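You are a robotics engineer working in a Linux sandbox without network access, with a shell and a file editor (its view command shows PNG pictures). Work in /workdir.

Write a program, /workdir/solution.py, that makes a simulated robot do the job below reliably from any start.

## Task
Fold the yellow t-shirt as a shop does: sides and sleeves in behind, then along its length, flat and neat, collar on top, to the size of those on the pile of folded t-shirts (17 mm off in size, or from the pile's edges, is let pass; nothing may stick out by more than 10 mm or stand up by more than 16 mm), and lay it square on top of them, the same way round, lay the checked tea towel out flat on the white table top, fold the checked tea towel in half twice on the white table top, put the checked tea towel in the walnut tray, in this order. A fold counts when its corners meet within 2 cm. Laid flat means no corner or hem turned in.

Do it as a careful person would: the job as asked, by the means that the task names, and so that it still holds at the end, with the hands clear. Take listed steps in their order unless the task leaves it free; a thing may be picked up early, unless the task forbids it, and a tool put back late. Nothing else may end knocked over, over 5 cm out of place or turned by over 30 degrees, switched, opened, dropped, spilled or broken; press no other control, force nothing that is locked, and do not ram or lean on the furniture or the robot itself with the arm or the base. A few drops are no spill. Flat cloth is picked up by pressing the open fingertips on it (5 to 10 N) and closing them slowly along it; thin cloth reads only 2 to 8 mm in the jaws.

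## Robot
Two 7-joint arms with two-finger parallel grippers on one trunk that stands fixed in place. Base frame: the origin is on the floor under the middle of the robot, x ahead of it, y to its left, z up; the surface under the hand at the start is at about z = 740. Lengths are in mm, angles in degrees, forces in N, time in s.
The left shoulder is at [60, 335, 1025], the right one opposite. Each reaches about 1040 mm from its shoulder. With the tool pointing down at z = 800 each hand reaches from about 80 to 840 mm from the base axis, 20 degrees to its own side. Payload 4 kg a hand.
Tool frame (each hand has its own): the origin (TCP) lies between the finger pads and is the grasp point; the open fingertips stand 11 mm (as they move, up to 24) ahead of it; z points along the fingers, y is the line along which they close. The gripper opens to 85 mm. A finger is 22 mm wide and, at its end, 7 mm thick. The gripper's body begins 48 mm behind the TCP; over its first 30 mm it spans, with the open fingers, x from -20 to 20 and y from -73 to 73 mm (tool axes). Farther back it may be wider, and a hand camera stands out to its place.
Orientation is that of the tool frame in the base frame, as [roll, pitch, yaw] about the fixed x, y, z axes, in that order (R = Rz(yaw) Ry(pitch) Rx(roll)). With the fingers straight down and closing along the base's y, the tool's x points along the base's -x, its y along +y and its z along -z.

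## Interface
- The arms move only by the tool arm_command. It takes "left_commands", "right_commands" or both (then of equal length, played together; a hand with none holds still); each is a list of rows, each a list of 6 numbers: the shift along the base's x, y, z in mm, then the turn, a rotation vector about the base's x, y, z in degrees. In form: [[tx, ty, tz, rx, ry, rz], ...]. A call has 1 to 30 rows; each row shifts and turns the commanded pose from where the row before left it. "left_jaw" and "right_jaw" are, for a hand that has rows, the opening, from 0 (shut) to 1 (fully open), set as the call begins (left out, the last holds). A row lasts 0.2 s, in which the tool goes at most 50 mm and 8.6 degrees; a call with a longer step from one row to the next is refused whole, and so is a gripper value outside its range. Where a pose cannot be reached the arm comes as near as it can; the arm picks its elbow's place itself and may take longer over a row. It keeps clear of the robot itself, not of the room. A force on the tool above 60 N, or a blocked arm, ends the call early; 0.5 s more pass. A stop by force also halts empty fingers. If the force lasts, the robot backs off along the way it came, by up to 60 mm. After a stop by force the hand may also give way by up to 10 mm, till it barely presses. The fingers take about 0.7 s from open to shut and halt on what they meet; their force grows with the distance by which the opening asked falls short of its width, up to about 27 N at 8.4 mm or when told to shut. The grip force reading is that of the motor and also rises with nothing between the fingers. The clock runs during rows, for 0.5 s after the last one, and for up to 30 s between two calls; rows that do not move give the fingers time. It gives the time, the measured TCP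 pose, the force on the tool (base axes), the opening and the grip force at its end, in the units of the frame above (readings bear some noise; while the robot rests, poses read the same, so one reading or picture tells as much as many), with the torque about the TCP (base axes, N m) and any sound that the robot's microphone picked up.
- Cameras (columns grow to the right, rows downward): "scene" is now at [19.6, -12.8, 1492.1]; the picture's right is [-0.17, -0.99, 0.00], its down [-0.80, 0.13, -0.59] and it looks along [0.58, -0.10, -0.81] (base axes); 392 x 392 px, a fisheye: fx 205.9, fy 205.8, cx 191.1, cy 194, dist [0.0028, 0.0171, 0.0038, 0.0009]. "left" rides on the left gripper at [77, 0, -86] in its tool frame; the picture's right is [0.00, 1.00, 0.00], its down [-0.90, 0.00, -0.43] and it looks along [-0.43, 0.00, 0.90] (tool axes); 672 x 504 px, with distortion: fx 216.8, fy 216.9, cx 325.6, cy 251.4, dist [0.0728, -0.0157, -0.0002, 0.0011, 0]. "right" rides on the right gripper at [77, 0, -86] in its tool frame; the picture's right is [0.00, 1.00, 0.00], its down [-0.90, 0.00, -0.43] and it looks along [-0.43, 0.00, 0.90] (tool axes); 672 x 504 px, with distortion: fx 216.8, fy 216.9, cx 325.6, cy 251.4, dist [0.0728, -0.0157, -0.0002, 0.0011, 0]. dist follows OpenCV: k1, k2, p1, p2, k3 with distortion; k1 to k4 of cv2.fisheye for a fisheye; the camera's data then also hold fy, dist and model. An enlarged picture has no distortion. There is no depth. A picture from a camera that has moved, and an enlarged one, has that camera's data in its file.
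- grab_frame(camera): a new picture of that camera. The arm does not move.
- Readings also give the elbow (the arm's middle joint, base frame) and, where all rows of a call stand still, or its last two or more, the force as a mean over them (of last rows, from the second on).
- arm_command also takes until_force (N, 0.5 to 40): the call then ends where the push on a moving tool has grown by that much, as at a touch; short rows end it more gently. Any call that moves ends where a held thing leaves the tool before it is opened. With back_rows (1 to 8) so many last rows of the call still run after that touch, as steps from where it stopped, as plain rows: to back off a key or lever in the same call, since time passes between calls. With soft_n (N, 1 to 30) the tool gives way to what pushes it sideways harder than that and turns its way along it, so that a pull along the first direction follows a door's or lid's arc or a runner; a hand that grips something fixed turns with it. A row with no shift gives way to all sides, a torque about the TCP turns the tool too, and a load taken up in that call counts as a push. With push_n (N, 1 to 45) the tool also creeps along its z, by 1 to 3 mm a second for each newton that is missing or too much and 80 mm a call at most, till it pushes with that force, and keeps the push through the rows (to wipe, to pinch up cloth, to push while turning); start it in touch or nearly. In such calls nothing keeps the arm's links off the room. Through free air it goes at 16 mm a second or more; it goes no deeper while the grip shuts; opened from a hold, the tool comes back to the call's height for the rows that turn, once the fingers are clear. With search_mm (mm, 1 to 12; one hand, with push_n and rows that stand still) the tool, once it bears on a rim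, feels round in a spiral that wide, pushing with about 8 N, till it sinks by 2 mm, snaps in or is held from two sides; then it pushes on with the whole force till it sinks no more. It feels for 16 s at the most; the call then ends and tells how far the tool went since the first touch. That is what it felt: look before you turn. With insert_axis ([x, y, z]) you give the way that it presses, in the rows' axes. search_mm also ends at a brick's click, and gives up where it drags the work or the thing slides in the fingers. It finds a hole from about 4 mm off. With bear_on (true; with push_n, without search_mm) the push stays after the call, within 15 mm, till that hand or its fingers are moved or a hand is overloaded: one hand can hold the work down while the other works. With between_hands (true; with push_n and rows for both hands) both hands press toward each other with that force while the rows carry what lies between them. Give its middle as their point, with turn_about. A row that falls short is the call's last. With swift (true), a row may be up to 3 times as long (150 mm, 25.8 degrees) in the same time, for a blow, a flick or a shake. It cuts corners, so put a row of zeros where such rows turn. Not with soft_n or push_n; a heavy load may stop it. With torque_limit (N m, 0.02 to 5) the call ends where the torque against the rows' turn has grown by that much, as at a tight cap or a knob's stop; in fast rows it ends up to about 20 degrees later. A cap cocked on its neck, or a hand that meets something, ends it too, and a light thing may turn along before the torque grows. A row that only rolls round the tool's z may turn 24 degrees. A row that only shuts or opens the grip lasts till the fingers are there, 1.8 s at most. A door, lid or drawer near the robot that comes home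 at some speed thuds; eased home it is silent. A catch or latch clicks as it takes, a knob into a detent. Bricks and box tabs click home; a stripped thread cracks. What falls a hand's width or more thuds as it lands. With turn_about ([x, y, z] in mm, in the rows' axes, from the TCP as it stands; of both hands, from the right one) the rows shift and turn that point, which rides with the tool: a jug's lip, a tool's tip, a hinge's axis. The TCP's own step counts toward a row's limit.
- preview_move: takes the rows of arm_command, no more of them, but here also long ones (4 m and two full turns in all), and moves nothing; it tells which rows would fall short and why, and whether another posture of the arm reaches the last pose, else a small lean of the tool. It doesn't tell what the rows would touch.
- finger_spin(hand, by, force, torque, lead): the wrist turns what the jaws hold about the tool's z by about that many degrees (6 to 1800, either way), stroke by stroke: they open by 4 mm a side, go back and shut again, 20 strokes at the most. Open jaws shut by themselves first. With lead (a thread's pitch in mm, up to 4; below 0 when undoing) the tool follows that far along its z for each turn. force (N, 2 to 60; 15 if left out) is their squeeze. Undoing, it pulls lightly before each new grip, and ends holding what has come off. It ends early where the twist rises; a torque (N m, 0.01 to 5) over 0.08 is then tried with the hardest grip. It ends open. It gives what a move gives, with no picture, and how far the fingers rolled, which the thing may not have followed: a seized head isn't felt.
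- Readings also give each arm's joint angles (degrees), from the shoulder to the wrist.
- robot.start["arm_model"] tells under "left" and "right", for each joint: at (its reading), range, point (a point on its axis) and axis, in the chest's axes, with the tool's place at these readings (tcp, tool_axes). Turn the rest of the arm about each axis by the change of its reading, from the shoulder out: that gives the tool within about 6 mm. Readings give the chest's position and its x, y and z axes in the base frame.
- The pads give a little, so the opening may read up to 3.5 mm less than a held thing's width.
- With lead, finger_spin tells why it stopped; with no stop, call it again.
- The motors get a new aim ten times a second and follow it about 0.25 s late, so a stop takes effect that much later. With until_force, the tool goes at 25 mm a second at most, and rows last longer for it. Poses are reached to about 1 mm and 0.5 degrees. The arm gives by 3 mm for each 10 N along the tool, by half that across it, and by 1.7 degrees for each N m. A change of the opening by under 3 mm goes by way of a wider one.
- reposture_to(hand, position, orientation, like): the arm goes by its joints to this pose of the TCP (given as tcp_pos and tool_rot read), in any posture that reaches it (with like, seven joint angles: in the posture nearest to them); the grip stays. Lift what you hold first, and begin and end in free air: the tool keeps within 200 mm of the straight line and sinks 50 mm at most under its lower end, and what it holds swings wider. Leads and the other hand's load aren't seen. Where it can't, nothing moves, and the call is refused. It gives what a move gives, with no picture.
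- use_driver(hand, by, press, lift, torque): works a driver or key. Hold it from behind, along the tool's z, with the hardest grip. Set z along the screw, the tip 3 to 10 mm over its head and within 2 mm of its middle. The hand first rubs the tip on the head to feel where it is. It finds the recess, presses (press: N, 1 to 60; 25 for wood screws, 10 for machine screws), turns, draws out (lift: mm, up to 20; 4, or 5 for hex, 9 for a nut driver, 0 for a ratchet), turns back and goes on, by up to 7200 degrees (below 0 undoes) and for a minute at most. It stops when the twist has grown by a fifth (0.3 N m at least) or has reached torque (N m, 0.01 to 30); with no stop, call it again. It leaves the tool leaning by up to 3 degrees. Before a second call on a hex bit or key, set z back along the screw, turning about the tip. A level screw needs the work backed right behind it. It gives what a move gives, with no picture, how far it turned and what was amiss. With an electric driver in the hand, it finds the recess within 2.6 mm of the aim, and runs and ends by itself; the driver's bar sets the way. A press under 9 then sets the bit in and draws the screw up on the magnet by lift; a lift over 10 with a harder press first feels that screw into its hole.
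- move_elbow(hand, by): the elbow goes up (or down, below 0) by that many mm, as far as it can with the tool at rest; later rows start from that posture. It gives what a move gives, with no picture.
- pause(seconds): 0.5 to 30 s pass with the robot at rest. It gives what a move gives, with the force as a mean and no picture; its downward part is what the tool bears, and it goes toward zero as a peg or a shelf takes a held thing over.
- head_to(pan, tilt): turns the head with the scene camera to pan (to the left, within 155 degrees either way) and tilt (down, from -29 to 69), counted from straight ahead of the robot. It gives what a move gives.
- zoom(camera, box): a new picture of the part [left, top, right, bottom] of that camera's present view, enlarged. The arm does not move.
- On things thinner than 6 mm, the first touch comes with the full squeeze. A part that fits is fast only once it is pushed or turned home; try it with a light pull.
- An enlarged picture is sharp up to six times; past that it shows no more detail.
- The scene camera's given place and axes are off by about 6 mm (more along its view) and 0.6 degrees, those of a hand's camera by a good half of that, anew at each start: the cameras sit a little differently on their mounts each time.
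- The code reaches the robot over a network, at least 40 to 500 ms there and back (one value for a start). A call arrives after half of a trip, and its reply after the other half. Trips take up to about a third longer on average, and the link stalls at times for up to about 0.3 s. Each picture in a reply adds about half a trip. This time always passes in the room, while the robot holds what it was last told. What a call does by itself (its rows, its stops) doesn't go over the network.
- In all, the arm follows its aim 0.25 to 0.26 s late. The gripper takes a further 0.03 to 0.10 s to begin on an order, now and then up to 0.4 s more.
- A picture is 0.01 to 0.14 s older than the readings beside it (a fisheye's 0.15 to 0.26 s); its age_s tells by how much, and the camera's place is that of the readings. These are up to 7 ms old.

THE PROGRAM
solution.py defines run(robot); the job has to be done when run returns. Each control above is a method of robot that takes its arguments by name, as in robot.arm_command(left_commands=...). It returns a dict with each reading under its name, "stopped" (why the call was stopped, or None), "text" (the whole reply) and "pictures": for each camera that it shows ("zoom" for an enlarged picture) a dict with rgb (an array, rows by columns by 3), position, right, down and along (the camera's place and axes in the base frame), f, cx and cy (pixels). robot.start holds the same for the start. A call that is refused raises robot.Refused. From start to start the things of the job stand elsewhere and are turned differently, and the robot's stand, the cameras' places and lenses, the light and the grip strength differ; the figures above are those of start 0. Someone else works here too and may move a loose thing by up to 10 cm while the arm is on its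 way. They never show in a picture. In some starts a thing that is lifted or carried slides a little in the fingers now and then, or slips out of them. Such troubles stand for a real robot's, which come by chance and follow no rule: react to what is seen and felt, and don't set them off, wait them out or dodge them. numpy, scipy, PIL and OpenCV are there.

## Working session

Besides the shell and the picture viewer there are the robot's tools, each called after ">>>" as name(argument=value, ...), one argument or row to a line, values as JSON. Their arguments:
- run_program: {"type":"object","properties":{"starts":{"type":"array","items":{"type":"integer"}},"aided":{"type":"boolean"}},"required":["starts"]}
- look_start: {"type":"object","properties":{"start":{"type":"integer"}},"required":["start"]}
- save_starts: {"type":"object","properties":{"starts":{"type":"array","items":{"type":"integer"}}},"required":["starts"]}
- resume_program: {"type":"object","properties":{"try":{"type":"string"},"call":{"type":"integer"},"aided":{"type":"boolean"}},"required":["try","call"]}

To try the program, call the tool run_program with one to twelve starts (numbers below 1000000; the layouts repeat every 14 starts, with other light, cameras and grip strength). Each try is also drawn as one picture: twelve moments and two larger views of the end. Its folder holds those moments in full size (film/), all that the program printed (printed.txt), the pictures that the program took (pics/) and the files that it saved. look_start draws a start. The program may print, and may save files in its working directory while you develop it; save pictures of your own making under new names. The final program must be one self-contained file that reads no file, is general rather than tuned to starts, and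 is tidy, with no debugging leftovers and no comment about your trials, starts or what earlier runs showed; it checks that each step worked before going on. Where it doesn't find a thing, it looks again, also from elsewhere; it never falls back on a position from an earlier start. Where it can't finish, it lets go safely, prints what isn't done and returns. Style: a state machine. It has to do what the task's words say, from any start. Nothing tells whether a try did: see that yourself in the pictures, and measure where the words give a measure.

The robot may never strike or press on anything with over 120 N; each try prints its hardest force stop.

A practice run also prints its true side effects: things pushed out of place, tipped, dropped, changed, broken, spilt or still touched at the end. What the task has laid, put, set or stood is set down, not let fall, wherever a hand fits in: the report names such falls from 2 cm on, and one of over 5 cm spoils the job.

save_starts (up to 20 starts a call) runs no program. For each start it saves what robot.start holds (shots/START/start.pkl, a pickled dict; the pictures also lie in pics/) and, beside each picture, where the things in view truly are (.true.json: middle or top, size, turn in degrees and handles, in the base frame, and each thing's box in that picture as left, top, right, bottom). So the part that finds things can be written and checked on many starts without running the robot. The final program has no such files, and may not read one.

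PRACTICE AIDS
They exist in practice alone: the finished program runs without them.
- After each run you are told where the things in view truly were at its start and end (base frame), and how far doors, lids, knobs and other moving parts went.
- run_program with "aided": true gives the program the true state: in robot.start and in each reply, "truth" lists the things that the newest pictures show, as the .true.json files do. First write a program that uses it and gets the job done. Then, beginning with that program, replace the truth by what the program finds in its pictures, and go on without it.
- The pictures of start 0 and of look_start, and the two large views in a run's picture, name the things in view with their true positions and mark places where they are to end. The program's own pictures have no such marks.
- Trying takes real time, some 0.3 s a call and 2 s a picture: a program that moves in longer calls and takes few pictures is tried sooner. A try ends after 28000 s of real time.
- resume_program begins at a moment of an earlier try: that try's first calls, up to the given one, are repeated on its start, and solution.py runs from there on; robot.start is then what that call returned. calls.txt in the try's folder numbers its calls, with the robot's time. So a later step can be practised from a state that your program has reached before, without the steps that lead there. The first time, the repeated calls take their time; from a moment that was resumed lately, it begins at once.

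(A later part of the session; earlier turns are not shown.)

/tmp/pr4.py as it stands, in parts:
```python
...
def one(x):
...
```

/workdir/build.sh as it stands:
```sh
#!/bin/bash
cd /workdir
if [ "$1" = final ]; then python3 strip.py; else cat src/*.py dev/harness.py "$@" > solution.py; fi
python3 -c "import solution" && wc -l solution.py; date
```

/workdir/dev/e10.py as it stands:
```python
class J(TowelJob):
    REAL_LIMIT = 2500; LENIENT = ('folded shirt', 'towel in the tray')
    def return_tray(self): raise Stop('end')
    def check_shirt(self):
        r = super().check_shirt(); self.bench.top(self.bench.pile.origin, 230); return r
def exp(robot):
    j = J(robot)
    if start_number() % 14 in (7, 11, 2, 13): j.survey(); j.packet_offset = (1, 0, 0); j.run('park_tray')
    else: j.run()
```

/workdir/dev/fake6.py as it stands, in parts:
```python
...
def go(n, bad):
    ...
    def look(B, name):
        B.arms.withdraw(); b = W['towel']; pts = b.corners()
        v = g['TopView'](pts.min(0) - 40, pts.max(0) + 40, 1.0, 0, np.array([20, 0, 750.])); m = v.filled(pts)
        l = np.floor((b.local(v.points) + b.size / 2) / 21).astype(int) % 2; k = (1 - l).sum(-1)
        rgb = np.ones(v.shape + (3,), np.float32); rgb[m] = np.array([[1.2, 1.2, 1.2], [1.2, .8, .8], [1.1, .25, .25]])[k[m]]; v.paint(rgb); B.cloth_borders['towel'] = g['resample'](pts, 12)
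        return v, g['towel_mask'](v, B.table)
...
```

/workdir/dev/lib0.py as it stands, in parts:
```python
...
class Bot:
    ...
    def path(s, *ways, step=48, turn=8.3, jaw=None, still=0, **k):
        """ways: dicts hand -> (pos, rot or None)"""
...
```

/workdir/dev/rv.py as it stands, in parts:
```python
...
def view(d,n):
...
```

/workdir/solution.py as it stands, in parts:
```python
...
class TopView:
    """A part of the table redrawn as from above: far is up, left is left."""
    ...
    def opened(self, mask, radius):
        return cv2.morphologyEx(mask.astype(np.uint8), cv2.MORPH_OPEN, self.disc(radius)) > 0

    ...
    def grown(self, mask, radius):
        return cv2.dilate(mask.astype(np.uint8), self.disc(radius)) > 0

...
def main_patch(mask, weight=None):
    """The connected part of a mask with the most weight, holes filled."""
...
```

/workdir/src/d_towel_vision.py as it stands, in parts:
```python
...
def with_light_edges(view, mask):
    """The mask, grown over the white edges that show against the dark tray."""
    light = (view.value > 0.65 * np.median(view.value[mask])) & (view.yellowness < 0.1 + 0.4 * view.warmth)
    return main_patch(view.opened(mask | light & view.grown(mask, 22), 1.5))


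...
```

```bash
cd /workdir; sed -i "s/rgb = np.ones(v.shape + (3,), np.float32); rgb\[m\]/rgb = np.ones(v.shape + (3,), np.float32); rgb[W['tray'].beyond(v.points) < 0] = [.36, .25, .2]; rgb[m]/" dev/fake6.py
./build.sh dev/common.py dev/e10.py >/dev/null; timeout 60 python3 dev/fake6.py 7 2>&1 | tail -1 | tail -c 120; ./build.sh final >/dev/null
cat > /tmp/pr5.py <<'EOF'
import sys; sys.path.insert(0,'/tmp')
from pr4 import *
import solution as S, pr4
paint=S.TopView.paint
def go(a):
    x,g,k=a
    S.TopView.paint=lambda s,rgb: paint(s,np.minimum(rgb*g,1) if g>1 else rgb)
    def w(view,mask):
        light=(view.value>k*np.median(view.value[mask]))&(view.yellowness<0.1+0.4*view.warmth)
        return main_patch(view.opened(mask|light&view.grown(mask,22),1.5))
    S.with_light_edges=w
    return pr4.one(x)
if __name__=='__main__':
    from multiprocessing import Pool
    X=[d for d in sorted(glob.glob('runs/03[68]_*')) if d[-3:]!='349']+sorted(glob.glob('runs/0*/v*check_towel_towel.pkl'))
    with Pool(8) as p:
        for k in (0.65,0.72,0.8):
            for g in (1,1.1,1.25):
                R=[r for r in p.map(go,[(x,g,k) for x in X]) if r]
                print(k,g,'good rejected',sum(r[0]<=20 and r[2]!='return_tray' for r in R),'bad accepted',[r[0] for r in R if r[0]>20 and r[2]=='return_tray'],len(R),flush=True)
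EOF
timeout 120 python3 /tmp/pr5.py
```

```text
wel quarter_towel check_fold edge_towel fetch_tray fetch_tray edge_towel load_tray check_towel return_tray return_tray 
0.65 1 good rejected 1 bad accepted [22, 25, 26] 71
0.65 1.1 good rejected 9 bad accepted [22, 25, 26] 71
0.65 1.25 good rejected 27 bad accepted [25, 26] 71
0.72 1 good rejected 1 bad accepted [22, 25, 26] 71
0.72 1.1 good rejected 8 bad accepted [22, 25, 26] 71
0.72 1.25 good rejected 17 bad accepted [25] 71
0.8 1 good rejected 3 bad accepted [22, 25, 26] 71
0.8 1.1 good rejected 8 bad accepted [22, 25, 26] 71
0.8 1.25 good rejected 17 bad accepted [25] 71
```

```bash
cd /workdir; sed -i 's/light = (view.value > 0.65 \* np.median/light = (view.value > 0.72 * np.median/' src/d_towel_vision.py
cp final_038.py solution.py; sed -i 's/for k in (0.65,0.72,0.8)/for k in (0.72,)/' /tmp/pr5.py; echo "old check:"; timeout 100 python3 /tmp/pr5.py
./build.sh final; cp solution.py final_039.py; timeout 100 python3 /tmp/pr4.py | tail -3 | cut -c1-420; awk 'length>120' solution.py; grep -cE "self\.note|_CutOff|pickle" solution.py; grep -n "0.72 \* np.median" solution.py; tail -2 solution.py
```

```text
old check:
0.72 1 good rejected 0 bad accepted [99, 22, 34, 33, 51, 90, 35, 127, 55, 25, 26, 26, 41] 71
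0.72 1.1 good rejected 3 bad accepted [99, 22, 34, 33, 51, 35, 127, 55, 25, 26, 26, 41] 71
0.72 1.25 good rejected 10 bad accepted [22, 34, 33, 51, 35, 55, 25, 26, 26, 41] 71
2151 solution.py
Counter({(True, 'return_tray'): 48, (False, 'clear_tray'): 19, (False, 'return_tray'): 3, (True, 'clear_tray'): 1})
[(22, '036_start351', 'return_tray'), (15, '018_start67/', 'clear_tray'), (25, '023_start207', 'return_tray'), (26, '025_start249', 'return_tray')]
[(13, '038_start356', 'return_tray'), (10, '038_start357', 'return_tray'), (15, '038_start358', 'return_tray'), (34, '038_start359', 'clear_tray'), (10, '038_start361', 'return_tray'), (8, '038_start362', 'return_tray'), (11, '038_start363', 'return_tray'), (15, '038_start364', 'return_tray'), (33, '038_start365', 'clear_tray')]
0
761:    light = (view.value > 0.72 * np.median(view.value[mask])) & (view.yellowness < 0.1 + 0.4 * view.warmth)
def run(robot):
    Job(robot).run()
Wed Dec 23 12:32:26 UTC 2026
```

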